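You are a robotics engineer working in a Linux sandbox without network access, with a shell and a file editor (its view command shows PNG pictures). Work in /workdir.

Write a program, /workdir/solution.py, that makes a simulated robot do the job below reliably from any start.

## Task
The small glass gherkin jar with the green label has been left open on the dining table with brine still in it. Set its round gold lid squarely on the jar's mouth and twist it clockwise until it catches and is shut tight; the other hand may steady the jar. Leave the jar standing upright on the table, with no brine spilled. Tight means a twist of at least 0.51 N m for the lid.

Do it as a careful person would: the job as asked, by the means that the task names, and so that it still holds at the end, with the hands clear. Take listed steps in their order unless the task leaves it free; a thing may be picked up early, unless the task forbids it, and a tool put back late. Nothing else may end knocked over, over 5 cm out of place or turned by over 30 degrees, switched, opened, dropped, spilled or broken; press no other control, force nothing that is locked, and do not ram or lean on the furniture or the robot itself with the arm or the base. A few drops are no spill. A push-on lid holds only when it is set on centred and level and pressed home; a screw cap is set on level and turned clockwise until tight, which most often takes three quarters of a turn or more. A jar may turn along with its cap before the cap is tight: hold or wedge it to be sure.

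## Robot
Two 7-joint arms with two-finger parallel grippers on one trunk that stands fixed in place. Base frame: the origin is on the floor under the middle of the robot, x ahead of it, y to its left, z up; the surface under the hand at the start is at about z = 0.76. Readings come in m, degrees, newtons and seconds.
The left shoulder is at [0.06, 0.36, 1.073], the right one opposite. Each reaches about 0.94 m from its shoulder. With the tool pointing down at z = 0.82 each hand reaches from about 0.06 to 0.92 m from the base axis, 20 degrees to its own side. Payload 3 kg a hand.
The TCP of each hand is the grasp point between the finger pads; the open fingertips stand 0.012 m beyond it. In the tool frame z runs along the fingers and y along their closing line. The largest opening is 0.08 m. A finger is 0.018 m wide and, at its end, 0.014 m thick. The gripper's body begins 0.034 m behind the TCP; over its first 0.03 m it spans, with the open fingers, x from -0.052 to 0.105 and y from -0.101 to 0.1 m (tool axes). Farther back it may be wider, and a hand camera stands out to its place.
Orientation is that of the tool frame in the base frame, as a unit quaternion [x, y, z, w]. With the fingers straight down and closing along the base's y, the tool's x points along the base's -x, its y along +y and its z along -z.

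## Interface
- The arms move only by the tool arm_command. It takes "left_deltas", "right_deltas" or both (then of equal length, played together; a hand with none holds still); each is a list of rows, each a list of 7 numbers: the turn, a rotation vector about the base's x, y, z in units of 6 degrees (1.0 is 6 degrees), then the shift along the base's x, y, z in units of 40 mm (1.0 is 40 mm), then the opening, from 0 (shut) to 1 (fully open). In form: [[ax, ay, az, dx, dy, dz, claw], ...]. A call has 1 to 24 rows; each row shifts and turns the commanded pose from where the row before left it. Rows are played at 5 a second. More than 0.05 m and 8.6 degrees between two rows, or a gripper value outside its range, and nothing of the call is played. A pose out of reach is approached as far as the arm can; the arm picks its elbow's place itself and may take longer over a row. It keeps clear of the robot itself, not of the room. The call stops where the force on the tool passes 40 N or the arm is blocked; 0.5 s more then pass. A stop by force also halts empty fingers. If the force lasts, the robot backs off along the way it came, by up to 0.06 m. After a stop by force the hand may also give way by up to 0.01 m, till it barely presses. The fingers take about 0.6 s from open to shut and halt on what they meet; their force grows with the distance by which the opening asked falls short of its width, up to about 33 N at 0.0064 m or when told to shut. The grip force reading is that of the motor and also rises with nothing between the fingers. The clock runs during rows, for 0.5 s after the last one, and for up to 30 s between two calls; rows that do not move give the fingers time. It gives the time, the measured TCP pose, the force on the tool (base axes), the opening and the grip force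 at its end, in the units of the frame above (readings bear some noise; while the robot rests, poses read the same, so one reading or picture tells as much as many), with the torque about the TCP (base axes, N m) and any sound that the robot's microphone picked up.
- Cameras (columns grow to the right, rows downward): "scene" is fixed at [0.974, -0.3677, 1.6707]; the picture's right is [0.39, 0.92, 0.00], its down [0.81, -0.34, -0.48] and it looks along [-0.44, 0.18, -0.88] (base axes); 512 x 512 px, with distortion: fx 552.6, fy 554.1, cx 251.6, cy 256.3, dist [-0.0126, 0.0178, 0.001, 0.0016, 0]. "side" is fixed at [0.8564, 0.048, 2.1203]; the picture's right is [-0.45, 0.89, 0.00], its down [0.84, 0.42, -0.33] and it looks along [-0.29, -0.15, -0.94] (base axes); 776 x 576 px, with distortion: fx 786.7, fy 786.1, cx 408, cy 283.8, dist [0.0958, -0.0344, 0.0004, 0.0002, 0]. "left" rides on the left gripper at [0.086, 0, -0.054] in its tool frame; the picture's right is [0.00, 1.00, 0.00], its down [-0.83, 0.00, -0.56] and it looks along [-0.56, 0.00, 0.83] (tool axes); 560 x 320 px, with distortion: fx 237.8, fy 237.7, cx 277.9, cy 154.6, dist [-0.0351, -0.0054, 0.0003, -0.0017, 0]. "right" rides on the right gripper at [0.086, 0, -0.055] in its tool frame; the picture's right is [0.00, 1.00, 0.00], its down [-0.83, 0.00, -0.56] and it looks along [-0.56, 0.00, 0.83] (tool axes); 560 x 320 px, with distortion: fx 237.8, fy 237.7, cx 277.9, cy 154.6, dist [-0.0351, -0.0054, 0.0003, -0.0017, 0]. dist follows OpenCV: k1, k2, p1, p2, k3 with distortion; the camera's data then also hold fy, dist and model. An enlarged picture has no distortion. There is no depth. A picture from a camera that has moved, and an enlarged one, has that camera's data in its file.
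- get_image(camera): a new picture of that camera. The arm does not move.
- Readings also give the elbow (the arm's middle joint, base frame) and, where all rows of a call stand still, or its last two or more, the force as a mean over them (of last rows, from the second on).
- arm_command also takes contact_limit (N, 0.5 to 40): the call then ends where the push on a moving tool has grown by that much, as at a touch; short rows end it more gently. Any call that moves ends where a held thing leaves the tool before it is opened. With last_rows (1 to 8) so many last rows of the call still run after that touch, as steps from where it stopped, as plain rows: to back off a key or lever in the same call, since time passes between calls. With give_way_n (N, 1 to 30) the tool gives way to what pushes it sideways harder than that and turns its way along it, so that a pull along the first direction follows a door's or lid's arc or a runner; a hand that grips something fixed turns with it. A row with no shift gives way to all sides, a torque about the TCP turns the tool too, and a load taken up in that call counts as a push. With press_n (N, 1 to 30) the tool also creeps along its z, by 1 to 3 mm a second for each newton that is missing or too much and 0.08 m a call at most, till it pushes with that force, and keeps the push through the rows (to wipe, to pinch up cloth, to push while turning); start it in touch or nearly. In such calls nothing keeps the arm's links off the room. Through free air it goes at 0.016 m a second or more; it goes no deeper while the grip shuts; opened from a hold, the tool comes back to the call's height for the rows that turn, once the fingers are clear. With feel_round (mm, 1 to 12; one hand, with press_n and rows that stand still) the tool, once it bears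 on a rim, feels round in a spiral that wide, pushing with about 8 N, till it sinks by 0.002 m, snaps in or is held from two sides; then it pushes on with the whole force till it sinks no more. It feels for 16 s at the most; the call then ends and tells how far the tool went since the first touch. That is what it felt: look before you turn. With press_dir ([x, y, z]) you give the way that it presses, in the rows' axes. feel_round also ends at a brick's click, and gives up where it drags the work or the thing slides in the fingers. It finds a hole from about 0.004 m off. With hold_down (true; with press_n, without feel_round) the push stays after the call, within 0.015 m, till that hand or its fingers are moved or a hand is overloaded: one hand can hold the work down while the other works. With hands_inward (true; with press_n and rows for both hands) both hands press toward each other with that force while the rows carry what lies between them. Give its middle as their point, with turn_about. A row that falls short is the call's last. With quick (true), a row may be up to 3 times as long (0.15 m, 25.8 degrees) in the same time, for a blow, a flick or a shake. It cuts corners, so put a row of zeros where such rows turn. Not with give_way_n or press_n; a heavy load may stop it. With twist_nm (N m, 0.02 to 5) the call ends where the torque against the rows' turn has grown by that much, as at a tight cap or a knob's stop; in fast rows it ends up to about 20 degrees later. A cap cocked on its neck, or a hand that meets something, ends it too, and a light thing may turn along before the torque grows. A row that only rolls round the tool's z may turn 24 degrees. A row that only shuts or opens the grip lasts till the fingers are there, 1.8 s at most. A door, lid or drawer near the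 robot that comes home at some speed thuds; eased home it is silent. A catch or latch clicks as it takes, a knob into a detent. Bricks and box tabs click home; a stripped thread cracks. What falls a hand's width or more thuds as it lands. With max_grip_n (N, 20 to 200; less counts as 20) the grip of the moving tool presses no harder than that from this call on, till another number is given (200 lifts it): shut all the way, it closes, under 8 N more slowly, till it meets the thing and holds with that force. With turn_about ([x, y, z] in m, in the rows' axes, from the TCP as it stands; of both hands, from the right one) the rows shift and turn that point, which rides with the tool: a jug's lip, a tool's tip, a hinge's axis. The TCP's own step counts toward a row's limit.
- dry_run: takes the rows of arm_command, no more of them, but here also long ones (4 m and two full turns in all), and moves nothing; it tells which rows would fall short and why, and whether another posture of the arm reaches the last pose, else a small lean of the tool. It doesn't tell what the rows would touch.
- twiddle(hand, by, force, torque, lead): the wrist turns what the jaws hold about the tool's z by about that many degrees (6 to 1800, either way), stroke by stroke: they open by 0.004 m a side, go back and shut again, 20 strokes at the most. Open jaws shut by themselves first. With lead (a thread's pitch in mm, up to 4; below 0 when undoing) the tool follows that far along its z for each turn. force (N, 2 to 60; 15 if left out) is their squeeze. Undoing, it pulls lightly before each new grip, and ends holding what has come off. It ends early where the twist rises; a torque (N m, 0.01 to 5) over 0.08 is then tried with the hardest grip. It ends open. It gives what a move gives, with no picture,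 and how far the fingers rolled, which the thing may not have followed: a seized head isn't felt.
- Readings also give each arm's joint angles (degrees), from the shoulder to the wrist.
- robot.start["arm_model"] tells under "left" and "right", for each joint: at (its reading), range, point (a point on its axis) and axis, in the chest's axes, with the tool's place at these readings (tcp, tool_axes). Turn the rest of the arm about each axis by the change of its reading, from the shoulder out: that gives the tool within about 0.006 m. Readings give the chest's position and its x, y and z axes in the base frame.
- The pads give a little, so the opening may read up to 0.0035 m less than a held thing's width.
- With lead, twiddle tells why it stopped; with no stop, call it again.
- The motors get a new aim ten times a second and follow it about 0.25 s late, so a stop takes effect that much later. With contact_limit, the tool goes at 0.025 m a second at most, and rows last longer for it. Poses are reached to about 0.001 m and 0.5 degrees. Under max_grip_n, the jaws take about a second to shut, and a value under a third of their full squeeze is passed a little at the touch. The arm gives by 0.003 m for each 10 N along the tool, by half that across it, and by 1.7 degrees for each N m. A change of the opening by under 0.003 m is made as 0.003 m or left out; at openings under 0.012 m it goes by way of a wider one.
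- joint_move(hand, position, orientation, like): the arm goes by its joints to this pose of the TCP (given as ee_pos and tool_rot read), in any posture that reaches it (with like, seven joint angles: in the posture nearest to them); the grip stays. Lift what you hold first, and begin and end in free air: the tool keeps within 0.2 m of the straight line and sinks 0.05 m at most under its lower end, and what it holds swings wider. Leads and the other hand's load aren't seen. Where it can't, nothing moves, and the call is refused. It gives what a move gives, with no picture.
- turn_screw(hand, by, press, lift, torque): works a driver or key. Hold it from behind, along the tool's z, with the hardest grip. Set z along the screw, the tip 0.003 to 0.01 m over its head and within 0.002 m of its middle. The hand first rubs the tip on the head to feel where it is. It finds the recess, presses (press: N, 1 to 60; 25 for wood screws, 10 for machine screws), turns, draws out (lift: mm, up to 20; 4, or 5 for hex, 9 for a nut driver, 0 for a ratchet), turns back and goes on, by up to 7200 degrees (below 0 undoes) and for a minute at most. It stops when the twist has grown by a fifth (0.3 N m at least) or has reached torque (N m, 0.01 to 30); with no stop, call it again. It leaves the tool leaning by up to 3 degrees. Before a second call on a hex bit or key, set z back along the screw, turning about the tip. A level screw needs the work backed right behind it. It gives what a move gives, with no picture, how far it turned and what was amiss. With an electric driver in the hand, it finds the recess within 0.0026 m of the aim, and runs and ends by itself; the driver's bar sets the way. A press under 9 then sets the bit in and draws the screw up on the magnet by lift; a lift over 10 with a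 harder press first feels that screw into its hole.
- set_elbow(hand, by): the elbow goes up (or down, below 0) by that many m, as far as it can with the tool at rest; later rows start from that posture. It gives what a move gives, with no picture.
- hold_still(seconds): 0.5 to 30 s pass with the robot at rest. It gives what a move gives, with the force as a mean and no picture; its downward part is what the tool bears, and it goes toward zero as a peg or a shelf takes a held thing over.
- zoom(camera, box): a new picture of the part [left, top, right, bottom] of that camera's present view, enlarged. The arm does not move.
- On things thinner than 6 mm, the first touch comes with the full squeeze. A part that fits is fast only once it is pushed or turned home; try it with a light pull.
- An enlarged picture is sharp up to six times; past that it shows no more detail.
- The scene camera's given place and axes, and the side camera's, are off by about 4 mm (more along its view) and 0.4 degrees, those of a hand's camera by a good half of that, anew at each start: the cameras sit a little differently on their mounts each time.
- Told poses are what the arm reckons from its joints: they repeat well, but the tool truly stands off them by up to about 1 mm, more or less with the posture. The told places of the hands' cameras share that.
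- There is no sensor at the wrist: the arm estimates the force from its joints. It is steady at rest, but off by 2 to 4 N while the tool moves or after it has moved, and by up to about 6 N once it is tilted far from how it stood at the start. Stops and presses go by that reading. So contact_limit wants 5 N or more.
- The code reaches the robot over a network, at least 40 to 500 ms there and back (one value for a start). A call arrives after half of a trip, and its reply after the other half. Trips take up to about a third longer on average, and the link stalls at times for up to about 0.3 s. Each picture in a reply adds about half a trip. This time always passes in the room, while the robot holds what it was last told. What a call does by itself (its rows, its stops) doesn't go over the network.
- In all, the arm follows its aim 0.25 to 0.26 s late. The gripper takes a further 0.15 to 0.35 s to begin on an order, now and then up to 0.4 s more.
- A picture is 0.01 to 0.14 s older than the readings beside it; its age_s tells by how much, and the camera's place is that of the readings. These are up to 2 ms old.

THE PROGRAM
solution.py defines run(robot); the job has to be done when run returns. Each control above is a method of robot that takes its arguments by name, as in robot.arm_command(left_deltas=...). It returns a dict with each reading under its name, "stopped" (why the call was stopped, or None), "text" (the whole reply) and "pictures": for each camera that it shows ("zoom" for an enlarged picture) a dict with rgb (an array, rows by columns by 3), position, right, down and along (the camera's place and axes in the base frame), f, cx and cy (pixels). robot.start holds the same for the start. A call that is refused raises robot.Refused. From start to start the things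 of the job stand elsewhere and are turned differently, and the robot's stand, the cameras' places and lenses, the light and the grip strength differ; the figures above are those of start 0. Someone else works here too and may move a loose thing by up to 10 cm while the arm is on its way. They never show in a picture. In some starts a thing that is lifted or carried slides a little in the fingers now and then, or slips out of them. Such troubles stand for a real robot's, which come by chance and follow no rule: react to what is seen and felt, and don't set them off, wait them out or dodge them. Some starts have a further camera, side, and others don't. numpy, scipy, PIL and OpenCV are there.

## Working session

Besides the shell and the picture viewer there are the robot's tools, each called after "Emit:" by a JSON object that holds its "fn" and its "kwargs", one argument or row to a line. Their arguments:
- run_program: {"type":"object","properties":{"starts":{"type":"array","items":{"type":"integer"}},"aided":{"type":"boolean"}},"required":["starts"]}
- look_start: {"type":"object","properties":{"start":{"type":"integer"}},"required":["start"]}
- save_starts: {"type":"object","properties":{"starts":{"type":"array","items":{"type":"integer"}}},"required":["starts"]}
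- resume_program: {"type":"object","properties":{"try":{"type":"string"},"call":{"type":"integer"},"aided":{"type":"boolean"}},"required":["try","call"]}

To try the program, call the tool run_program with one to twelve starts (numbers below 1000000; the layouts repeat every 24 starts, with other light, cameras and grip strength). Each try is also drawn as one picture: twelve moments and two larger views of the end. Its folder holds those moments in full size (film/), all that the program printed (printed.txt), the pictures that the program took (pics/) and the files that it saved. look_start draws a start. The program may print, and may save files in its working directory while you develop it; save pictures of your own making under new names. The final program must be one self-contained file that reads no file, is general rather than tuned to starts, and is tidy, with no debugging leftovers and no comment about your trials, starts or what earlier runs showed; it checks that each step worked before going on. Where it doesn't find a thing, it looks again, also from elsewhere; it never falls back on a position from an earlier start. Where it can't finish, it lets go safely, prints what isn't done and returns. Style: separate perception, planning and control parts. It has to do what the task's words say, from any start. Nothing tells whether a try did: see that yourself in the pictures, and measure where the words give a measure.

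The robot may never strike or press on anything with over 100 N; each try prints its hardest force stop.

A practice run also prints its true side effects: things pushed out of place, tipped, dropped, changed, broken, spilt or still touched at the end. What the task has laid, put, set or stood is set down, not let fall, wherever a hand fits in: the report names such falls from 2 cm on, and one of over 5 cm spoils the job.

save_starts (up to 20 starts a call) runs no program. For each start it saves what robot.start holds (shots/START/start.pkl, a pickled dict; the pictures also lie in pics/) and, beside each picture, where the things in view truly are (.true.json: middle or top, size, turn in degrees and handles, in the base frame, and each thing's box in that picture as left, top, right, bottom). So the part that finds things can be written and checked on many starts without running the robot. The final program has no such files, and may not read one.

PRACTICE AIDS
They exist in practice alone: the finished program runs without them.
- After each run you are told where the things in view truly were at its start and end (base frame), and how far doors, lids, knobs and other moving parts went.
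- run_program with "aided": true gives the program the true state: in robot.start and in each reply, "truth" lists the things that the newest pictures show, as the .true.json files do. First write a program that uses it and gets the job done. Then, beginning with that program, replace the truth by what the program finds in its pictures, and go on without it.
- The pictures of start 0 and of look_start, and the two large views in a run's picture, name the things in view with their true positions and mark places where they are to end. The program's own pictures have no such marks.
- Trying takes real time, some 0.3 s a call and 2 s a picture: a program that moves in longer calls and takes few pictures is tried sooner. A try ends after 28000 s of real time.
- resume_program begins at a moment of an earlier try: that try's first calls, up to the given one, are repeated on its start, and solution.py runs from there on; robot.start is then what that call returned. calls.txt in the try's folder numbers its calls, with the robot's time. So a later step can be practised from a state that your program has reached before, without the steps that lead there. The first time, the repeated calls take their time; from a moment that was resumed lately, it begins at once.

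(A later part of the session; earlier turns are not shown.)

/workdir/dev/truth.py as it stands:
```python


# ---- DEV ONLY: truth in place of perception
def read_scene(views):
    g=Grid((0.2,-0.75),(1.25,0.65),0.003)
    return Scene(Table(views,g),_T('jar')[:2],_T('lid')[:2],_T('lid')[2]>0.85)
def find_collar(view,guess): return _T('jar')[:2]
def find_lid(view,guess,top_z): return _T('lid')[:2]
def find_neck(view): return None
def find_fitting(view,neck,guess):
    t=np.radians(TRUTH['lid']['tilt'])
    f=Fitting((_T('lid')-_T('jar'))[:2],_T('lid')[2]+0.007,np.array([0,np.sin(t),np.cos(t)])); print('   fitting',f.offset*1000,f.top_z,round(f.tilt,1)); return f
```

```bash
cd /workdir && cat b.sh && wc -l dev/*.py && cat dev/head.py dev/perc1.py dev/perc2.py
```

```text
#!/bin/sh
# usage: b.sh truth|log|final
cd /workdir; P="dev/head.py dev/perc1.py dev/perc2.py"; [ -f dev/perc3.py ] && P="$P dev/perc3.py"; P="$P dev/plan.py dev/ctl.py dev/job.py"
case $1 in truth) P="$P dev/log.py dev/truth.py";; log) P="$P dev/log.py";; esac
shift; cat $P $@ > solution.py; python3 -m py_compile solution.py; wc -l solution.py
   108 dev/a1.py
    53 dev/base.py
    10 dev/cam.py
   105 dev/ctl.py
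    21 dev/e1.py
     2 dev/e10.py
    13 dev/e11.py
    21 dev/e12.py
    13 dev/e2.py
    14 dev/e3.py
    39 dev/e4.py
    21 dev/e5.py
    12 dev/e6.py
    14 dev/e7.py
    21 dev/e8.py
    19 dev/e9.py
    70 dev/head.py
   266 dev/job.py
    31 dev/kin.py
    30 dev/log.py
   136 dev/perc1.py
    57 dev/perc2.py
    92 dev/perc3.py
    93 dev/plan.py
   728 dev/sol015.py
   755 dev/sol019.py
    12 dev/truth.py
  2756 total
"""Screw the gold lid onto the open gherkin jar.

The jar is brought within reach of both arms if need be, the right hand holds it
from the side, the left hand sets the lid on and twists it tight, and the jar is
put back where it stood.  Parts: geometry, perception, planning, control, job.
Units are metres, degrees, newtons; places are in the robot's base frame.
"""
from contextlib import contextmanager
from dataclasses import dataclass
from functools import cached_property, partial

import cv2
import numpy as np
from scipy import ndimage, optimize
from scipy.spatial.transform import Rotation

# ---------------------------------------------------------------- geometry

UP = np.array([0.0, 0.0, 1.0])
TABLE_Z = 0.76
JAR_RADIUS = 0.036
LABEL_Z = TABLE_Z + 0.035          # middle of the label
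COLLAR_Z = TABLE_Z + 0.0945        # gold collar at the foot of the neck
COLLAR_RADIUS = 0.028
RIM_Z = TABLE_Z + 0.108
LID_RADIUS = 0.0305
LID_HEIGHT = 0.014
LYING_TOP_Z = TABLE_Z + LID_HEIGHT  # top of the lid on the table,
SEATED_TOP_Z = RIM_Z + 0.007        # at the start of the thread
SHUT_TOP_Z = RIM_Z + 0.004          # and screwed home


class Setback(Exception):
    """A step did not work out; the scene has to be looked at afresh."""


def heading(degrees):
    """Level unit vector at this angle from the base's x."""
    angle = np.radians(degrees)
    return np.array([np.cos(angle), np.sin(angle), 0.0])


def bearing(vector):
    return float(np.degrees(np.arctan2(vector[1], vector[0])))


def wrap(degrees):
    return (degrees + 180.0) % 360.0 - 180.0


def at(xy, z):
    return np.array([xy[0], xy[1], z], float)


def apart(a, b):
    """Level distance between two places."""
    return float(np.hypot(a[0] - b[0], a[1] - b[1]))


def pointing(towards, dip):
    """Tool turn with the fingers aimed `dip` below the heading `towards`.

    The jaws close along a level line.  The camera is on top at a dip of 0, and on
    the `towards` side at 90; beyond 90 the hand leans over to the camera's side.
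    """
    ahead, dip = heading(towards), np.radians(dip)
    z = ahead * np.cos(dip) - UP * np.sin(dip)
    x = ahead * np.sin(dip) + UP * np.cos(dip)
    return Rotation.from_matrix(np.column_stack([x, np.cross(z, x), z]))


# -------------------------------------------------------------- perception

class View:
    """One picture with its camera, and the colour maps that the finders work on."""

    def __init__(self, picture):
        self.rgb = np.asarray(picture["rgb"], np.float32)
        self.origin = np.asarray(picture["position"], float)
        self.axes = np.array([picture["right"], picture["down"], picture["along"]], float)
        self.focal = np.array([picture["f"], picture.get("fy", picture["f"])], float)
        self.centre = np.array([picture["cx"], picture["cy"]], float)
        self.lens = np.asarray(picture.get("dist", np.zeros(5)), float)

    def project(self, points):
        """Pixels of base-frame points; those behind the camera land far outside."""
        local = (np.asarray(points) - self.origin) @ self.axes.T
        depth = np.maximum(local[..., 2], 1e-3)
        x, y = local[..., 0] / depth, local[..., 1] / depth
        r2 = np.minimum(x * x + y * y, 3.0)
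        k1, k2, p1, p2, k3 = self.lens
        gain = 1 + r2 * (k1 + r2 * (k2 + r2 * k3))
        bent = np.stack([x * gain + 2 * p1 * x * y + p2 * (r2 + 2 * x * x),
                         y * gain + 2 * p2 * x * y + p1 * (r2 + 2 * y * y)], axis=-1)
        return bent * self.focal + self.centre

    @staticmethod
    def sample(image, pixels):
        """Values of `image` at a 2-D array of pixels; NaN out of view."""
        pixels = np.clip(pixels, -1e4, 1e4).astype(np.float32)
        return cv2.remap(image, pixels[..., 0], pixels[..., 1], cv2.INTER_LINEAR,
                         borderMode=cv2.BORDER_CONSTANT, borderValue=(np.nan,) * 4)

    def across(self, points, tangents):
        """Pixels of points on a line, and the unit steps in the picture that cross it."""
        pixels = self.project(points)
        along = self.project(points + 1e-4 * tangents) - pixels
        along /= np.linalg.norm(along, axis=-1, keepdims=True) + 1e-9
        return pixels, along[..., ::-1] * [1, -1]

    def scale(self, point):
        """Pixels to a metre near this point."""
        return self.focal[0] / max((point - self.origin) @ self.axes[2], 0.03)

    @cached_property
    def smooth(self):
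        return cv2.GaussianBlur(self.rgb, (0, 0), 0.8) + 1.0

    @cached_property
    def saturation(self):
        return 1 - self.smooth[..., 2] / self.smooth[..., 0]

    @cached_property
    def yellowness(self):
        """Hue (0 red, 1 yellow) above that of the wood in this picture."""
        red, green, blue = cv2.split(self.smooth)
        hue = (green - blue) / np.maximum(red - blue, 8.0)
        warm = (self.saturation > 0.55) & (red > 80) & (hue > 0.4) & (hue < 0.7)
        return hue - np.float32(np.median(hue[warm]) if warm.sum() > 200 else 0.55)

    @cached_property
    def gold(self):
        tint = np.interp(self.yellowness, [-0.04, 0.13, 0.22, 0.4], [-0.4, 1.3, 1.3, 0.0])
        return (tint * np.clip((self.saturation - 0.4) / 0.15, 0, 1)).astype(np.float32)

    @cached_property
    def wood(self):
        like = (np.abs(self.yellowness) < 0.14) & (self.saturation > 0.58)
        return (like & (self.smooth[..., 0] > 65)).astype(np.float32)

    @cached_property
    def green(self):
        red, green, blue = cv2.split(self.smooth)
        excess = (green - np.maximum(red, blue)) / (green + 20)
        return np.clip((excess - 0.02) / 0.1, 0, 1)

    @cached_property
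    def brightness(self):
        return np.log(self.smooth[..., 0] + self.smooth[..., 1] + 20)

    @cached_property
    def shades(self):
        """Brightness and two colour ratios, scaled so that a clear edge is a step of one."""
        red, green, blue = cv2.split(np.log(self.smooth + 12))
        return cv2.merge([self.brightness / 0.3, (green - red) / 0.07, (blue - red) / 0.4])


class Grid:
    """A level raster of places; pictures are laid onto it at a chosen height."""

    def __init__(self, low, high, cell):
        self.cell = cell
        self.xy = np.stack(np.meshgrid(np.arange(low[0], high[0], cell),
                                       np.arange(low[1], high[1], cell), indexing="ij"), -1)

    @classmethod
    def around(cls, xy, reach, cell):
        return cls(np.array(xy[:2]) - reach, np.array(xy[:2]) + reach, cell)

    def lay(self, view, image, z):
        return view.sample(image, view.project(np.dstack([self.xy, np.full(self.xy.shape[:2], z)])))

    def mean(self, laid, inner, outer, towards=0.0, spread=180.0):
        """Mean of a laid picture over a ring, or a sector of it, about every cell."""
        half = int(np.ceil(outer / self.cell))
        dx, dy = np.mgrid[-half:half + 1, -half:half + 1] * self.cell
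        radius = np.hypot(dx, dy)
        kernel = np.clip((outer - radius) / self.cell + 0.5, 0, 1)
        kernel *= np.clip((radius - inner) / self.cell + 0.5, 0, 1)
        kernel *= np.abs(wrap(np.degrees(np.arctan2(dy, dx)) - towards)) <= spread
        kernel = (kernel / kernel.sum()).astype(np.float32)
        return cv2.filter2D(np.nan_to_num(laid), -1, kernel, borderType=cv2.BORDER_CONSTANT)

    def peak(self, score):
        index = np.unravel_index(np.argmax(score), score.shape)
        return self.xy[index], float(score[index])


def lid_evidence(view, grid, top_z):
    """Per cell: how well a gold disc there stands out from its surroundings all round."""
    gold = grid.lay(view, view.gold, top_z)
    sides = np.sort([grid.mean(gold, 0.016, 0.027, angle, 23) - grid.mean(gold, 0.036, 0.046, angle, 23)
                     for angle in range(0, 360, 45)], axis=0)
    middle = np.clip(grid.mean(gold, 0.0, 0.02) / 0.5, 0, 1)
    return np.clip(sides[1:6].mean(axis=0), 0, 1) * middle


def jar_evidence(view, grid):
    """Per cell: how much the picture looks like a labelled jar with brine there."""
    green = grid.lay(view, view.green, LABEL_Z)
    label = np.sqrt(np.clip(grid.mean(green, 0.0, 0.04) / 0.15, 0, 1))
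    other = 1 - grid.lay(view, view.wood, LABEL_Z)
    body = grid.mean(other, 0.0, 0.034)
    beside = np.sort([grid.mean(other, 0.042, 0.065, angle, 30) for angle in range(0, 360, 60)], axis=0)
    return np.clip(body - beside[:3].mean(axis=0), 0, 1) * (0.2 + 0.8 * label)



class Table:
    """The outline of the table top, from where the pictures show wood."""

    def __init__(self, views, grid):
        wood = np.nan_to_num([grid.lay(view, view.wood, TABLE_Z) for view in views]).max(axis=0) > 0.5
        square = np.ones((9, 9), np.uint8)
        wood = cv2.morphologyEx(wood.astype(np.uint8), cv2.MORPH_OPEN, square)
        patches, count = ndimage.label(cv2.morphologyEx(wood, cv2.MORPH_CLOSE, square))
        if count == 0:
            raise Setback("the table is not in view")
        top = patches == 1 + np.argmax(np.bincount(patches.ravel())[1:])
        hull = cv2.convexHull(grid.xy[top].astype(np.float32))
        corners = cv2.approxPolyDP(hull, 0.015, True)[:, 0].astype(float)
        sides = np.roll(corners, -1, axis=0) - corners
        self.lengths = np.linalg.norm(sides, axis=1)
        self.outward = sides[:, ::-1] * [1, -1] / self.lengths[:, None]
        self.outward *= np.sign(np.sum(self.outward * (corners - corners.mean(axis=0)), axis=1))[:, None]
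        self.offsets = np.sum(self.outward * corners, axis=1)

    def margin(self, xy):
        """How far inside the outline a place is."""
        return np.min(self.offsets - np.asarray(xy) @ self.outward.T, axis=-1)

    def wall(self, xy):
        """Distance and bearing to the nearest edge on the right that a wall may stand along."""
        room = self.offsets - self.outward @ xy
        backed = (self.lengths > 0.28) & (self.outward[:, 1] < -0.5) & (self.outward[:, 0] > -0.3)
        if not backed.any():
            return np.inf, 0.0
        nearest = np.argmin(np.where(backed, room, np.inf))
        return float(room[nearest]), bearing(self.outward[nearest])


@dataclass
class Scene:
    table: Table
    jar: np.ndarray
    lid: np.ndarray
    lid_on_jar: bool


@dataclass
class Fitting:
    """The lid as the hand that holds the jar sees it, against the jar's mouth."""
    offset: np.ndarray   # level distance of its middle from the neck's axis
    top_z: float
    normal: np.ndarray

    @property
    def tilt(self):
        return float(np.degrees(np.arccos(min(self.normal[2], 1.0))))

    @property
    def seated(self):
        return self.top_z < SEATED_TOP_Z + 0.003 and self.tilt < 3.0
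```

```bash
cd /workdir && cat dev/perc3.py dev/plan.py dev/ctl.py
```

```text
def arc(radius, z, middle, spread, count):
    """Points and tangents of a level arc about the z axis; angles in radians."""
    angles = middle + spread * ((np.arange(count) + 0.5) * 2 / count - 1)
    cos, sin = np.cos(angles), np.sin(angles)
    return np.array([np.column_stack([radius * cos, radius * sin, np.full(count, z)]),
                     np.column_stack([-sin, cos, np.zeros(count)])])


def facing(view, place, radius):
    """Middle and half the width of the side of an upright cylinder that the camera sees."""
    return np.radians(bearing(view.origin - place)), np.arccos(min(radius / apart(view.origin, place), 1.0))


def lid_outline(view, top):
    """Edges of the lid about the middle of its top: far rim, lower rim and the two flanks."""
    near, spread = facing(view, top, LID_RADIUS)
    parts = [arc(LID_RADIUS - G['bev'], 0.0, near + np.pi, np.pi - spread, 48)]
    if spread > 0.5:
        parts.append(arc(LID_RADIUS + G['rb'], -LID_HEIGHT + G['h'], near, spread, 32))
    if view.origin[2] - top[2] < apart(view.origin, top):
        flanks = np.concatenate([arc(LID_RADIUS + G['rf'], -depth, near, 2 * spread, 2)
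                                 for depth in np.linspace(0.002, 0.012, 12)], axis=1)
        flanks[1] = UP
        parts.append(flanks)
    return np.concatenate(parts, axis=1)


def collar_outline(view, middle):
    """Edges of the collar about its middle: the near band, and the far inner face."""
    near, spread = facing(view, middle, COLLAR_RADIUS)
    return np.concatenate([arc(G['ro'], -G['hb'], near, spread + 0.35, 40),
                           arc(G['ri'], G['ht'], near, spread, 30),
                           arc(G['rj'], -G['hc'], near + np.pi, 1.3, 24),
                           arc(G['rj'], G['hu'], near + np.pi, 1.3, 24)], axis=1)

G=dict(bev=0.001,rb=0,h=0,rf=0,ro=0.029,ri=0.027,rj=0.027,hb=0.0015,ht=0.0015,hc=0.0015,hu=0.0015)

def lattice(steps, count=1):
    """All combinations of up to `count` steps either way along each axis."""
    axes = [np.arange(-count, count + 1) * step if step else [0.0] for step in steps]
    return np.stack(np.meshgrid(*axes, indexing="ij"), -1).reshape(-1, len(steps))


def fit_outline(view, outline, guess, reach, freedom):
    """Shift and tip an outline till it lies on the picture's edges.

    A pose is x, y, z and how far the rim rises along x and along y over 30 mm; `freedom`
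    weighs the steps in each.  Returns the pose and the share of the outline on an edge.
    """
    points, tangents = outline
    pose = np.r_[guess, 0.0, 0.0]

    def contrast(poses, image, gap):
        moved = points + poses[:, None, :3]
        moved[..., 2] += poses[:, 3:] @ points[:, :2].T / 0.03
        moved[..., :2] -= poses[:, None, 3:] * points[:, 2:] / 0.03
        pixels, normals = view.across(moved, tangents)
        steps = view.sample(image, pixels + gap * normals) - view.sample(image, pixels - gap * normals)
        return np.nan_to_num(np.linalg.norm(steps, axis=-1))

    first = True
    for step in reach / 5 / 2.0 ** np.arange(5):
        gap = max(0.8 * step * view.scale(pose[:3]), 1.2)
        image = cv2.GaussianBlur(view.shades, (0, 0), 0.5 * gap)
        moves = lattice(step * np.multiply(freedom, [1, 1, 1, 0, 0]), 5) if first else lattice(step * np.array(freedom))
        for _ in range(1 if first else 8):
            move = moves[np.argmax(np.log1p(contrast(pose + moves, image, gap)).mean(axis=1))]
            pose = pose + move
            if not move.any():
                break
        first = False
    c=contrast(pose[None], image, 1.5 * gap)
    global LAST; LAST=np.log1p(c).mean()
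    return pose, float(np.mean(c > 0.5))


def collar_evidence(view, places):
    """Per place: how much of a thin gold or dark ring shows there."""
    middle = places.mean(axis=0)
    points, tangents = arc(COLLAR_RADIUS, 0.0, np.radians(bearing(view.origin - middle)), np.pi, 48)
    pixels, normals = view.across(places[:, None] + points, tangents)
    sides = normals * view.scale(middle) * 0.004

    def ridge(image):
        flanks = np.maximum(view.sample(image, pixels + sides), view.sample(image, pixels - sides))
        return np.clip(np.nan_to_num(view.sample(image, pixels) - flanks), 0, 1)

    gold, dark = ridge(view.gold / 0.6), ridge(-view.brightness / 0.2)
    far = np.abs(np.arange(48) - 23.5) > 13
    return np.where(far, np.maximum(gold, dark), gold).mean(axis=1)


# ---------------------------------------------------------------- planning

SHOULDERS = {"left": np.array([0.06, 0.36]), "right": np.array([0.06, -0.36])}
HOLD_HEADING = 80.0                   # the way the steadying hand points
BEST_JAR_SPOT = np.array([0.60, -0.03])
BEST_LID_SPOT = np.array([0.56, 0.16])
UPRIGHT_REACH = 0.745                 # from a shoulder, with the fingers straight down
HAND_ROOM = 0.165                     # round the jar, for a hand at table level
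PASSING_ROOM = 0.08                   # between the lid and a jar that is carried past it


def spots_near(xy):
    """Places round `xy`, the nearest first."""
    spots = Grid.around(xy, 0.2, 0.01).xy.reshape(-1, 2)
    return spots[np.argsort(np.linalg.norm(spots - xy, axis=1))]


def nearer_side(*places):
    return min(SHOULDERS, key=lambda side: max(apart(SHOULDERS[side], place) for place in places))


def jar_in_reach(jar, table, margin):
    """Whether one hand can hold the jar there while the other works above it."""
    return (0.53 <= jar[0] <= 0.70 and -0.13 <= jar[1] <= 0.10
            and apart(jar, SHOULDERS["left"]) <= UPRIGHT_REACH
            and table.margin(jar) >= margin and table.wall(jar)[0] >= 0.46)


def lid_in_reach(lid, jar):
    """Whether the left hand gets at the lid while the right one holds the jar."""
    return (apart(lid, jar) >= 0.12 and (lid - jar) @ heading(HOLD_HEADING)[:2] >= 0.065
            and 0.3 <= apart(lid, SHOULDERS["left"]) <= UPRIGHT_REACH)


def passes(start, end, lid):
    way = end - start
    nearest = start + way * np.clip((lid - start) @ way / max(way @ way, 1e-9), 0, 1)
    return apart(nearest, lid) >= min(PASSING_ROOM, apart(start, lid) - 0.002)


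def next_errand(scene):
    """What has to be shifted first, as ("jar" or "lid", where to); None if nothing."""
    table, jar, lid = scene.table, scene.jar, scene.lid
    if jar_in_reach(jar, table, 0.04) and (scene.lid_on_jar or lid_in_reach(lid, jar)):
        return None
    slack = 0.012 * heading(HOLD_HEADING)[:2]
    for spot in spots_near(BEST_JAR_SPOT):
        if all(jar_in_reach(spot + miss, table, 0.065) for miss in (slack, -slack)) and (
                scene.lid_on_jar or (lid_in_reach(lid, spot + slack) and passes(jar, spot, lid))):
            return "jar", spot
    if apart(jar, lid) < HAND_ROOM:
        for spot in spots_near((jar + BEST_JAR_SPOT) / 2):
            if apart(spot, lid) >= HAND_ROOM + 0.02 and table.margin(spot) >= 0.07 and passes(jar, spot, lid):
                return "jar", spot
    return "lid", spot_for_lid(jar, table)


def spot_for_lid(jar, table):
    """A place to lay the lid where a hand has room beside the jar."""
    for spot in spots_near(BEST_LID_SPOT):
        if apart(spot, jar) >= HAND_ROOM + 0.02 and table.margin(spot) >= 0.07:
            return spot
    raise Setback("there is no room on the table")


def resting_spot(home, table):
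    """Where to put the jar back: its own place, but a little off an edge or wall."""
    return max(spots_near(home)[:9], key=lambda spot: min(table.margin(spot), 0.09) - 0.1 * apart(spot, home))


def camera_heading(side, xy, wish):
    """The heading nearest to `wish` that the wrist allows a downward hand's camera there."""
    back = bearing(SHOULDERS[side] - xy) % 360.0
    low, high = back - 105.0, min(back + 150.0, 340.0)
    middle = (low + high) / 2
    return float(np.clip(middle + wrap(wish - middle), low, high))


def neck_grasp(side, jar, table):
    """Turn of the hand that carries the jar, and the posture that this calls for, if any."""
    room, towards = table.wall(jar)
    if side == "right" and room < 0.2:
        return pointing(towards + 20.0, 38.0), POSTURES["by the wall"]
    return pointing(bearing(SHOULDERS[side] - jar), 115.0), None


POSTURES = {"left parked": [-10, -38, -5, 151, -3, 67, -14],
            "right parked": [-7, -28, 20, 144, 10, 62, 6],
            "holding": [15, 23, -9, 129, 106, 85, 27],
            "by the wall": [20, 12, -12, 130, -70, 52, -48]}
PARKING = {"left": np.array([0.39, 0.47, 1.09]), "right": np.array([0.45, -0.26, 1.08])}


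# ----------------------------------------------------------------- control

class Rig:
    """The robot with its latest readings."""

    def __init__(self, robot):
        self.robot = robot
        self.readings = dict(robot.start)
        self.cameras = list(robot.start["pictures"])

    def call(self, control, **arguments):
        try:
            reply = getattr(self.robot, control)(**arguments)
        except self.robot.Refused as refusal:
            raise Setback(f"{control} was refused: {refusal}") from refusal
        self.readings.update(reply)
        return reply

    def look(self, camera):
        return View(self.call("get_image", camera=camera)["pictures"][camera])


class Arm:
    """One arm: straight moves that are checked, and the gripper."""

    def __init__(self, rig, side):
        self.rig, self.side = rig, side
        self.claw = 1.0

    def read(self, name):
        return np.array(self.rig.readings[f"{self.side}_{name}"], float)

    @property
    def position(self):
        return self.read("ee_pos")

    @property
    def turn(self):
        return Rotation.from_quat(self.read("tool_rot"))

    def look(self):
        return self.rig.look(self.side)

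    def play(self, count=1, shift=(0, 0, 0), spin=(0, 0, 0), **options):
        """Shift and spin the tool by so much, in `count` equal rows; why it stopped, or None."""
        row = [float(value) for value in (*np.divide(spin, 6.0 * count), *np.divide(shift, 0.04 * count), self.claw)]
        for done in range(0, count, 24):
            rows = {f"{self.side}_deltas": [row] * min(24, count - done)}
            stopped = self.rig.call("arm_command", **rows, **options)["stopped"]
            if stopped:
                return stopped
        return None

    def head_for(self, position, turn=None, step=0.03, **options):
        shift = position - self.position
        spin = np.zeros(3) if turn is None else (turn * self.turn.inv()).as_rotvec(degrees=True)
        count = int(np.ceil(max(np.linalg.norm(shift) / step, np.linalg.norm(spin) / 7.0, 1)))
        return self.play(count, shift, spin, **options)

    def go(self, position, turn=None, step=0.03, exact=False, **options):
        """Move in a straight line; a setback unless the tool arrives."""
        stopped = self.head_for(position, turn, step, **options)
        if exact and not stopped and np.linalg.norm(position - self.position) > 0.0007:
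            stopped = self.head_for(position, turn, step)
        if stopped or np.linalg.norm(position - self.position) > 0.008:
            raise Setback(f"the {self.side} hand did not arrive: {stopped or 'out of reach'}")

    def lower_until_touch(self, lowest_z):
        self.head_for(at(self.position, lowest_z), step=0.002, contact_limit=6)

    def swing(self, position, turn, posture):
        """Move by the joints into another posture."""
        stopped = self.rig.call("joint_move", hand=self.side, position=position.tolist(),
                                orientation=turn.as_quat().tolist(), like=posture)["stopped"]
        if stopped:
            raise Setback(f"the {self.side} arm did not arrive: {stopped}")

    def holds(self, width):
        return self.claw == 0 and abs(self.read("grip_width") - width) < 0.004

    def grip(self, width):
        """Shut the fingers; a setback unless they meet something that wide."""
        self.claw = 0.0
        self.play()
        if not self.holds(width):
            self.release()
            raise Setback(f"the {self.side} hand missed its grip")

    def release(self):
        self.claw = 1.0
        self.play()

    def back_out(self, distance):
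        self.go(self.position - distance * self.turn.apply(UP), step=0.02)

    def park(self):
        """Out of the other arm's way, looking over the table."""
        goal = PARKING[self.side]
        if np.linalg.norm(goal - self.position) < 0.01:
            return
        if self.position[2] < 0.96:
            self.head_for(at(self.position, 0.97))
        self.swing(goal, pointing(180.0, 90.0), POSTURES[f"{self.side} parked"])
```

```bash
cd /workdir && cat dev/job.py dev/log.py dev/truth.py
```

```text
# --------------------------------------------------------------------- job

NECK_WIDTH = 0.055
CARRY_LIFT = 0.023
HOLD_Z = TABLE_Z + 0.061
HOLD_SHORT = 0.005        # keeps the holding hand's camera clear of the twisting hand
GRIP_OVER_TOP = 0.0015    # height of the TCP over the top of a lid that it grips
LID_TRAVEL_Z = RIM_Z + 0.04
THREAD_PITCH = 0.004
STROKE = 66.0
STROKE_START = HOLD_HEADING + 42.0
AIMED_TWIST = 0.85        # N m; leaves a margin over the 0.51 asked for
LEAST_TWIST = 0.7
ROUNDS = 12


class Job:
    def __init__(self, robot):
        self.rig = Rig(robot)
        self.arms = {side: Arm(self.rig, side) for side in ("left", "right")}
        self.twister, self.holder = self.arms["left"], self.arms["right"]
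        self.home = None      # where the jar stood, once it has been carried off
        self.tight = False

    def do(self):
        """Work in rounds, each from a fresh look; returns what is left undone."""
        for step in (self.shut_jar, self.return_jar):
            for _ in range(ROUNDS):
                try:
                    if step():
                        break
                except Setback as setback:
                    print(f"Setback: {setback}.")
        self.park()
        return [what for what, undone in (("the lid is not on tight", not self.tight),
                                          ("the jar is not back in its place", self.home is not None)) if undone]

    def park(self):
        for arm in self.arms.values():
            arm.park()

    def survey(self):
        self.park()
        return read_scene([self.rig.look(camera) for camera in self.rig.cameras])

    # Looking closely

    def locate(self, arm, find, guess, height, headings):
        """A thing's place from two sides, which cancels the error of the camera's mount."""
        seen = []
        for towards in headings:
            arm.go(at(guess, height), pointing(towards, 90.0))
            seen.append(self.sight(arm, find, guess, 0.04))
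            guess = seen[-1]
        if apart(*seen) > 0.012:
            raise Setback("the thing moved while it was looked at")
        first, second = (complex(*place) for place in seen)
        turn = np.exp(1j * np.radians(headings[1] - headings[0]))
        place = (first * turn - second) / (turn - 1)
        return np.array([place.real, place.imag])

    @staticmethod
    def sight(arm, find, expected, tolerance):
        place = find(arm.look(), expected)
        if place is None or apart(place, expected) > tolerance:
            raise Setback("the thing is not where it was seen before")
        return place

    def close_in(self, arm, find, goal, turn, place, halts):
        """Slide the open hand to `goal`, checking at every halt that the thing is still in its place."""
        along = turn.apply(UP)
        try:
            arm.go(goal - halts[0] * along, turn, step=0.02)
            for halt in [*halts[1:], 0.0]:
                self.sight(arm, find, place, 0.008)
                arm.go(goal - halt * along, turn, step=0.005, exact=halt == 0, contact_limit=8)
        except Setback:
            arm.head_for(goal - halts[0] * along, step=0.02)
            raise

    # Shifting things

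    def carry_jar(self, scene, spot, grasp_for):
        """Lift the jar by its neck or lid, carry it low and stand it at `spot`."""
        arm = self.arms[nearer_side(scene.jar, spot)]
        turn, posture = neck_grasp(arm.side, grasp_for, scene.table)
        find, width, grip_z = find_collar, NECK_WIDTH, RIM_Z - 0.002
        if scene.lid_on_jar:
            find, width, grip_z = partial(find_lid, top_z=SHUT_TOP_Z), 2 * LID_RADIUS, SHUT_TOP_Z - 0.004
        hover = at(scene.jar, grip_z) - 0.11 * turn.apply(UP)
        if posture:
            arm.swing(hover + 0.05 * UP, turn, posture)
        arm.go(hover, turn)
        jar = self.sight(arm, find, scene.jar, 0.04)
        self.close_in(arm, find, at(jar, grip_z), turn, jar, (0.065, 0.035))
        try:
            arm.grip(width)
            if self.home is None:
                self.home = jar
            arm.go(at(jar, grip_z + CARRY_LIFT), turn, step=0.004)
            arm.go(at(spot, grip_z + CARRY_LIFT), turn, step=0.008)
        finally:
            if arm.holds(width):
                arm.lower_until_touch(grip_z - 0.002)
            arm.release()
            arm.back_out(0.11)

    def take_lid(self, arm, lid, top_z, wish):
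        """Grip the lid from above, with the hand's camera towards `wish` if the wrist allows."""
        towards = camera_heading(arm.side, lid, wish)
        find = partial(find_lid, top_z=top_z)
        lid = self.locate(arm, find, lid, max(top_z + 0.09, 0.93), (towards + (90 if towards < 200 else -90), towards))
        self.close_in(arm, find, at(lid, top_z + GRIP_OVER_TOP), pointing(towards, 90.0), lid, (0.03,))
        arm.grip(2 * LID_RADIUS)

    def lay_lid(self, arm, spot, wish):
        """Put the lid down on the table, if the hand still has it, and let go."""
        try:
            if arm.holds(2 * LID_RADIUS):
                arm.go(at(arm.position, LID_TRAVEL_Z), step=0.015)
                arm.go(at(spot, LID_TRAVEL_Z), pointing(camera_heading(arm.side, spot, wish), 90.0), step=0.02)
                arm.go(at(spot, LYING_TOP_Z + 0.02), step=0.015)
                arm.lower_until_touch(LYING_TOP_Z - 0.001)
        finally:
            arm.release()

    def carry_lid(self, scene, spot):
        arm = self.arms[nearer_side(scene.lid, spot)]
        self.take_lid(arm, scene.lid, LYING_TOP_Z, 180.0)
        self.lay_lid(arm, spot, 180.0)

    # Shutting the jar

    def shut_jar(self):
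        scene = self.survey()
        errand = next_errand(scene)
        if errand is None:
            with self.jar_held(scene) as jar:
                self.set_lid_on(scene, jar)
                self.screw_tight(jar)
        elif errand[0] == "jar":
            self.carry_jar(scene, errand[1], scene.jar)
        else:
            self.carry_lid(scene, errand[1])
        return self.tight

    @contextmanager
    def jar_held(self, scene):
        """The right hand steadies the jar from the side; yields the jar's place."""
        arm, turn = self.holder, pointing(HOLD_HEADING, 0.0)
        find = partial(find_lid, top_z=SEATED_TOP_Z) if scene.lid_on_jar else find_collar
        jar = self.locate(arm, find, scene.jar, RIM_Z + 0.1, (150.0, 240.0))
        arm.park()
        goal = at(jar, HOLD_Z) - HOLD_SHORT * heading(HOLD_HEADING)
        arm.swing(goal - 0.09 * heading(HOLD_HEADING) + 0.14 * UP, turn, POSTURES["holding"])
        self.sight(arm, find, jar, 0.015)
        self.close_in(arm, find, goal, turn, jar, (0.09, 0.055, 0.03))
        try:
            arm.grip(2 * JAR_RADIUS)
            yield jar
        finally:
            self.twister.park()
            arm.release()
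            arm.back_out(0.09)

    def set_lid_on(self, scene, jar):
        """Get the lid to sit squarely on the neck, and leave it there."""
        arm = self.twister
        self.neck = find_neck(self.holder.look())
        if scene.lid_on_jar:
            fitting = find_fitting(self.holder.look(), self.neck, at(scene.lid, SEATED_TOP_Z))
            if fitting.seated:
                return
            self.take_lid(arm, scene.lid, fitting.top_z, HOLD_HEADING)
        else:
            self.take_lid(arm, scene.lid, LYING_TOP_Z, bearing(scene.lid - jar))
        try:
            arm.go(at(arm.position, LID_TRAVEL_Z), step=0.02)
            arm.go(at(jar, LID_TRAVEL_Z), pointing(HOLD_HEADING, 90.0), step=0.02)
            self.seat_lid(jar)
        except Setback:
            spot = spot_for_lid(jar, scene.table)
            self.lay_lid(arm, spot, bearing(spot - jar))
            raise
        arm.play(shift=0.002 * UP)
        arm.release()
        arm.go(at(arm.position, LID_TRAVEL_Z), step=0.02)

    def seat_lid(self, jar):
        """Centre the gripped lid over the mouth by eye, and press it onto the neck."""
        arm = self.twister
        arm.go(at(jar, RIM_Z + LID_HEIGHT + 0.01), step=0.005, contact_limit=8)
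        for _ in range(4):
            fitting = find_fitting(self.holder.look(), self.neck, arm.position)
            if np.linalg.norm(fitting.offset) < 0.0005:
                break
            arm.go(arm.position + at(-fitting.offset, RIM_Z + LID_HEIGHT + 0.004 - fitting.top_z), exact=True)
        arm.lower_until_touch(SHUT_TOP_Z)
        for options in ({}, {"feel_round": 4}):
            arm.play(5, press_n=8, **options)
            if find_fitting(self.holder.look(), self.neck, arm.position).seated:
                return
        raise Setback("the lid does not sit squarely on the neck")

    def twist(self):
        """The twist between the hands, as both arms feel it."""
        return float(self.twister.read("ft_torque")[2] - self.holder.read("ft_torque")[2]) / 2

    def screw_tight(self, jar):
        """Turn the lid stroke by stroke, till it resists at once in a fresh grip."""
        arm, start = self.twister, pointing(STROKE_START, 90.0)
        find = partial(find_lid, top_z=SEATED_TOP_Z)
        axis = self.locate(arm, find, jar, RIM_Z + 0.09, (STROKE_START - 80.0, STROKE_START))
        arm.go(at(axis, LID_TRAVEL_Z), step=0.02)
        turned = 0.0
        for _ in range(10):
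            top_z = max(SEATED_TOP_Z - turned / 360 * THREAD_PITCH, SHUT_TOP_Z)
            arm.go(at(axis, top_z + 0.002), start, step=0.005, exact=True)
            self.holder.look()
            slack = self.twist()
            arm.grip(2 * LID_RADIUS)
            swept, twist = self.stroke(slack, press=turned < 100)
            turned += swept
            print(f"[{turned:.0f} {twist:.2f}]", end="")
            arm.release()
            arm.go(at(axis, top_z + 0.014), step=0.01)
            if twist >= AIMED_TWIST and swept < 15:
                self.tight = True
                break
            arm.go(at(axis, top_z + 0.014), start)
        arm.go(at(axis, LID_TRAVEL_Z), step=0.02)
        find_fitting(self.holder.look(), self.neck, at(axis, SHUT_TOP_Z))

    def stroke(self, slack, press):
        """Turn the gripped lid clockwise, in small steps once it resists; returns the angle and twist."""
        arm = self.twister
        start, swept, twist, free_run = arm.turn, 0.0, 0.0, True
        while swept < STROKE - 2 and twist < AIMED_TWIST:
            if free_run and swept > 0 and twist < 0.3:
                angle, free_run = STROKE - swept, False
                follow = {"press_n": 6} if press else {"shift": -UP * angle / 360 * THREAD_PITCH}
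                arm.play(int(np.ceil(angle / 4)), spin=-angle * UP, twist_nm=0.5, **follow)
            else:
                arm.play(3, spin=-3.0 * UP)
            if not self.holder.holds(2 * JAR_RADIUS):
                break
            swept = -(arm.turn * start.inv()).as_rotvec(degrees=True)[2]
            twist = self.twist() - slack
        return swept, twist

    def return_jar(self):
        if self.home is None:
            return True
        scene = self.survey()
        if apart(scene.jar, self.home) < 0.035:
            self.home = None
            return True
        self.carry_jar(scene, resting_spot(self.home, scene.table), self.home)
        return False


def run(robot):
    undone = Job(robot).do()
    print("Not done: " + "; ".join(undone) + "." if undone else "The jar is shut tight and stands in its place.")


# ---- DEV ONLY: logging wrapper
import pickle, sys, warnings
warnings.simplefilter('ignore'); np.set_printoptions(precision=4, suppress=True, linewidth=200)
TRUTH={}; _N=[0]
def _note(rep):
    for t in rep.get('truth') or []: TRUTH['jar' if 'jar' in t['name'] else t['name']]=t
def _T(k): return np.array(TRUTH[k]['centre'])
def _where():
    f=sys._getframe(2); names=[]
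    while f:
        if f.f_code.co_name in ('survey','carry_jar','take_lid','lay_lid','jar_held','set_lid_on','seat_lid','screw_tight','return_jar','locate','close_in','park','stroke','flip_lid'): names.append(f.f_code.co_name)
        f=f.f_back
    return '.'.join(names[::-1])
_call=Rig.call
def _logged(self,control,**kw):
    rep=_call(self,control,**kw); old={k:_T(k) for k in TRUTH}; _note(rep); w=_where()
    ex=[l[:220] for l in rep['text'].split('\n') if not l.startswith(('left_','right_','chest','clock','hardest press','stops so far')) and 'joints allow' not in l and 'changed by as much' not in l and 'torque grew' not in l]
    if ex and control!='get_image': print('   ! t%.0f'%rep['clock'],w,ex)
    if control=='get_image':
        _N[0]+=1; c=kw['camera']; p=dict(rep['pictures'][c]); p['png']=cv2.imencode('.png',np.asarray(p.pop('rgb'))[:,:,::-1])[1]
        pickle.dump({'pic':p,'cam':c,'where':w,'truth':dict(TRUTH),'read':{k:v for k,v in self.readings.items() if k not in('pictures','arm_model','truth')}},open('p%03d_%s_%s.pkl'%(_N[0],c,w),'wb'))
        ch=[(k,_T(k),round(TRUTH[k]['tilt'],1)) for k in TRUTH if k not in old or np.linalg.norm(_T(k)-old[k])>0.0015]
        if ch: print('   p%d t%.0f'%(_N[0],rep['clock']),w,*ch,'L',np.array(rep['left_ee_pos']))
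    return rep
Rig.call=_logged
_run=run
def run(robot):
    _note(robot.start); print(*[(k,_T(k)) for k in TRUTH]); _run(robot)


# ---- DEV ONLY: truth in place of perception
def read_scene(views):
    g=Grid((0.2,-0.75),(1.25,0.65),0.003)
    return Scene(Table(views,g),_T('jar')[:2],_T('lid')[:2],_T('lid')[2]>0.85)
def find_collar(view,guess): return _T('jar')[:2]
def find_lid(view,guess,top_z): return _T('lid')[:2]
def find_neck(view): return None
def find_fitting(view,neck,guess):
    t=np.radians(TRUTH['lid']['tilt'])
    f=Fitting((_T('lid')-_T('jar'))[:2],_T('lid')[2]+0.007,np.array([0,np.sin(t),np.cos(t)])); print('   fitting',f.offset*1000,f.top_z,round(f.tilt,1)); return f
```

```bash
cd /workdir && ls && cat pk.py v1.py v2.py t1.py t4.py && ls runs | tail -40 && ls runs/022_start3* | head; ls runs/019_start3/ | head -80
```

```text
__pycache__
b.sh
crop.py
data.py
dev
k1.py
k2.py
lst.py
mont.py
moves.py
ov.py
pics
pk.py
rect.py
runs
shots
solution.py
st.py
start0
t1.py
t2.py
t3.py
t4.py
v
v1.py
v2.py
wl.py
import pickle,glob,cv2,numpy as np
def lp(f):
    d=pickle.load(open(f,'rb')); p=d['pic']
    if 'png' in p: p['rgb']=cv2.imdecode(p['png'],1)[:,:,::-1]
    return d
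import sys
from pk import *
from mont import mont
ims=[]
for f in sys.argv[3:]:
    d=lp(f); im=d['pic']['rgb'][:,:,::-1].copy()
    if im.shape[0]>320: im=cv2.resize(im,(int(320*im.shape[1]/im.shape[0]),320),interpolation=cv2.INTER_AREA)
    cv2.putText(im,'/'.join(f.split('/')[-2:])[:-4],(5,15),0,0.5,(0,255,255),1); ims.append(im)
cv2.imwrite(sys.argv[1],mont(ims,int(sys.argv[2])))
import sys
from pk import *
from mont import mont
exec(open('dev/head.py').read()+open('dev/perc1.py').read())
ims=[]
for f in sys.argv[3:]:
    d=lp(f); v=View(d['pic']); P=at(d['truth']['jar']['centre'],COLLAR_Z); c=v.project(P); r=0.05*v.focal[0]/((P-v.origin)@v.axes[2])
    M=np.array([[r/120,0,c[0]-r],[0,r/120,c[1]-r]])
    im=cv2.warpAffine(d['pic']['rgb'][:,:,::-1].copy(),M,(240,240),flags=cv2.WARP_INVERSE_MAP|cv2.INTER_CUBIC)
    cv2.putText(im,f.split('/')[1][9:]+' '+f.split('/')[2][:4],(5,15),0,0.5,(0,255,255),1); ims.append(im)
cv2.imwrite(sys.argv[1],mont(ims,int(sys.argv[2])))
from data import *
exec(open('dev/head.py').read()+open('dev/perc1.py').read())
import time
G=Grid((0.2,-0.75),(1.15,0.65),0.003)
def second(S,xy):
    return S[np.linalg.norm(G.xy-xy[:2],axis=-1)>0.07].max()
out=[]
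for s in STARTS:
    d,T=load(s); t0=time.time()
    V={c:View(p) for c,p in d['pictures'].items()}
    L={c:lid_evidence(v,G,LYING_TOP_Z) for c,v in V.items()}
    J={c:jar_evidence(v,G) for c,v in V.items()}
    line='%2d'%s
    for k,M in(('lid',L),('jar',J)):
        S=sum(M.values()); xy,sc=G.peak(S)
        near=np.linalg.norm(G.xy-T[k][:2],axis=-1)<0.02
        line+=' | %s e%2.0f s%.2f 2nd%.2f '%(k,1000*apart(xy,T[k]),sc,second(S,T[k]))+' '.join('%.1f/%.1f'%(m[near].max(),second(m,T[k])) for m in M.values())
    print(line)
print(time.time()-t0)
import sys,time
from pk import *
exec(''.join(open('dev/%s.py'%n).read() for n in ('head','perc1','perc2','perc3')))
np.set_printoptions(precision=1,suppress=True,linewidth=200)
from collections import defaultdict
R=defaultdict(list); t0=time.time()
for r in sorted(glob.glob('runs/019_*')+glob.glob('runs/022_*')):
    k=defaultdict(int)
    for f in sorted(glob.glob(r+'/p*.pkl')):
        w=f.split('_',3)[3][:-4]
        if w not in('carry_jar','carry_jar.close_in','jar_held.locate','jar_held','jar_held.close_in','set_lid_on'): continue
        d=lp(f); v=View(d['pic']); P=at(d['truth']['jar']['centre'],COLLAR_Z)
        k[w]+=1
        if w=='jar_held.close_in': w+=str(k[w])
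        pl=P+lattice([0.0015,0.0015,0],26); s=collar_evidence(v,pl); i=np.argmax(s); e=pl[i]-P
        far=np.linalg.norm(pl-pl[i],axis=1)>0.015
        R[w].append((np.linalg.norm(e)*1000,s[i],s[far].max(),f))
for w,L in R.items():
    a=np.array([l[:3] for l in L]); print(w,len(L),'err',np.percentile(a[:,0],[50,90,100]),'score',np.percentile(a[:,1],[0,10,50])*100,'2nd',np.percentile(a[:,2],[50,90,100])*100,L[np.argmax(a[:,0])][3][5:22],L[np.argmin(a[:,1])][3][5:22])
print(time.time()-t0)
013_start2
013_start20
013_start23
013_start26
014_start4
015_start0
015_start2
015_start23
015_start4
016_start2
017_start2
018_start2
019_start1
019_start10
019_start11
019_start12
019_start13
019_start2
019_start3
019_start5
019_start6
019_start7
019_start8
019_start9
020_start10
020_start5
020_start9
021_start5
022_start14
022_start15
022_start16
022_start17
022_start18
022_start19
022_start20
022_start21
022_start22
022_start24
022_start25
022_start47
calls.txt
film
film.png
p001_scene_survey.pkl
p002_right_survey.pkl
p003_left_survey.pkl
p004_side_survey.pkl
p005_right_carry_jar.pkl
p006_right_carry_jar.close_in.pkl
p007_right_carry_jar.close_in.pkl
p008_scene_survey.pkl
p009_right_survey.pkl
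p010_left_survey.pkl
p011_side_survey.pkl
p012_right_carry_jar.pkl
p013_right_carry_jar.close_in.pkl
p014_right_carry_jar.close_in.pkl
p015_scene_survey.pkl
p016_right_survey.pkl
p017_left_survey.pkl
p018_side_survey.pkl
p019_right_jar_held.locate.pkl
p020_right_jar_held.locate.pkl
p021_right_jar_held.pkl
p022_right_jar_held.close_in.pkl
p023_right_jar_held.close_in.pkl
p024_right_jar_held.close_in.pkl
p025_right_set_lid_on.pkl
p026_left_set_lid_on.take_lid.locate.pkl
p027_left_set_lid_on.take_lid.locate.pkl
p028_left_set_lid_on.take_lid.close_in.pkl
p029_right_set_lid_on.seat_lid.pkl
p030_right_set_lid_on.seat_lid.pkl
p031_left_screw_tight.locate.pkl
p032_left_screw_tight.locate.pkl
p033_right_screw_tight.pkl
p034_right_screw_tight.pkl
p035_right_screw_tight.pkl
p036_right_screw_tight.pkl
p037_right_screw_tight.pkl
p038_right_screw_tight.pkl
p039_scene_return_jar.survey.pkl
p040_right_return_jar.survey.pkl
p041_left_return_jar.survey.pkl
p042_side_return_jar.survey.pkl
p043_right_return_jar.carry_jar.pkl
p044_right_return_jar.carry_jar.close_in.pkl
p045_right_return_jar.carry_jar.close_in.pkl
p046_scene_return_jar.survey.pkl
p047_right_return_jar.survey.pkl
p048_left_return_jar.survey.pkl
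p049_side_return_jar.survey.pkl
pics
printed.txt
solution.pyls: cannot access 'runs/022_start3*': No such file or directory
```

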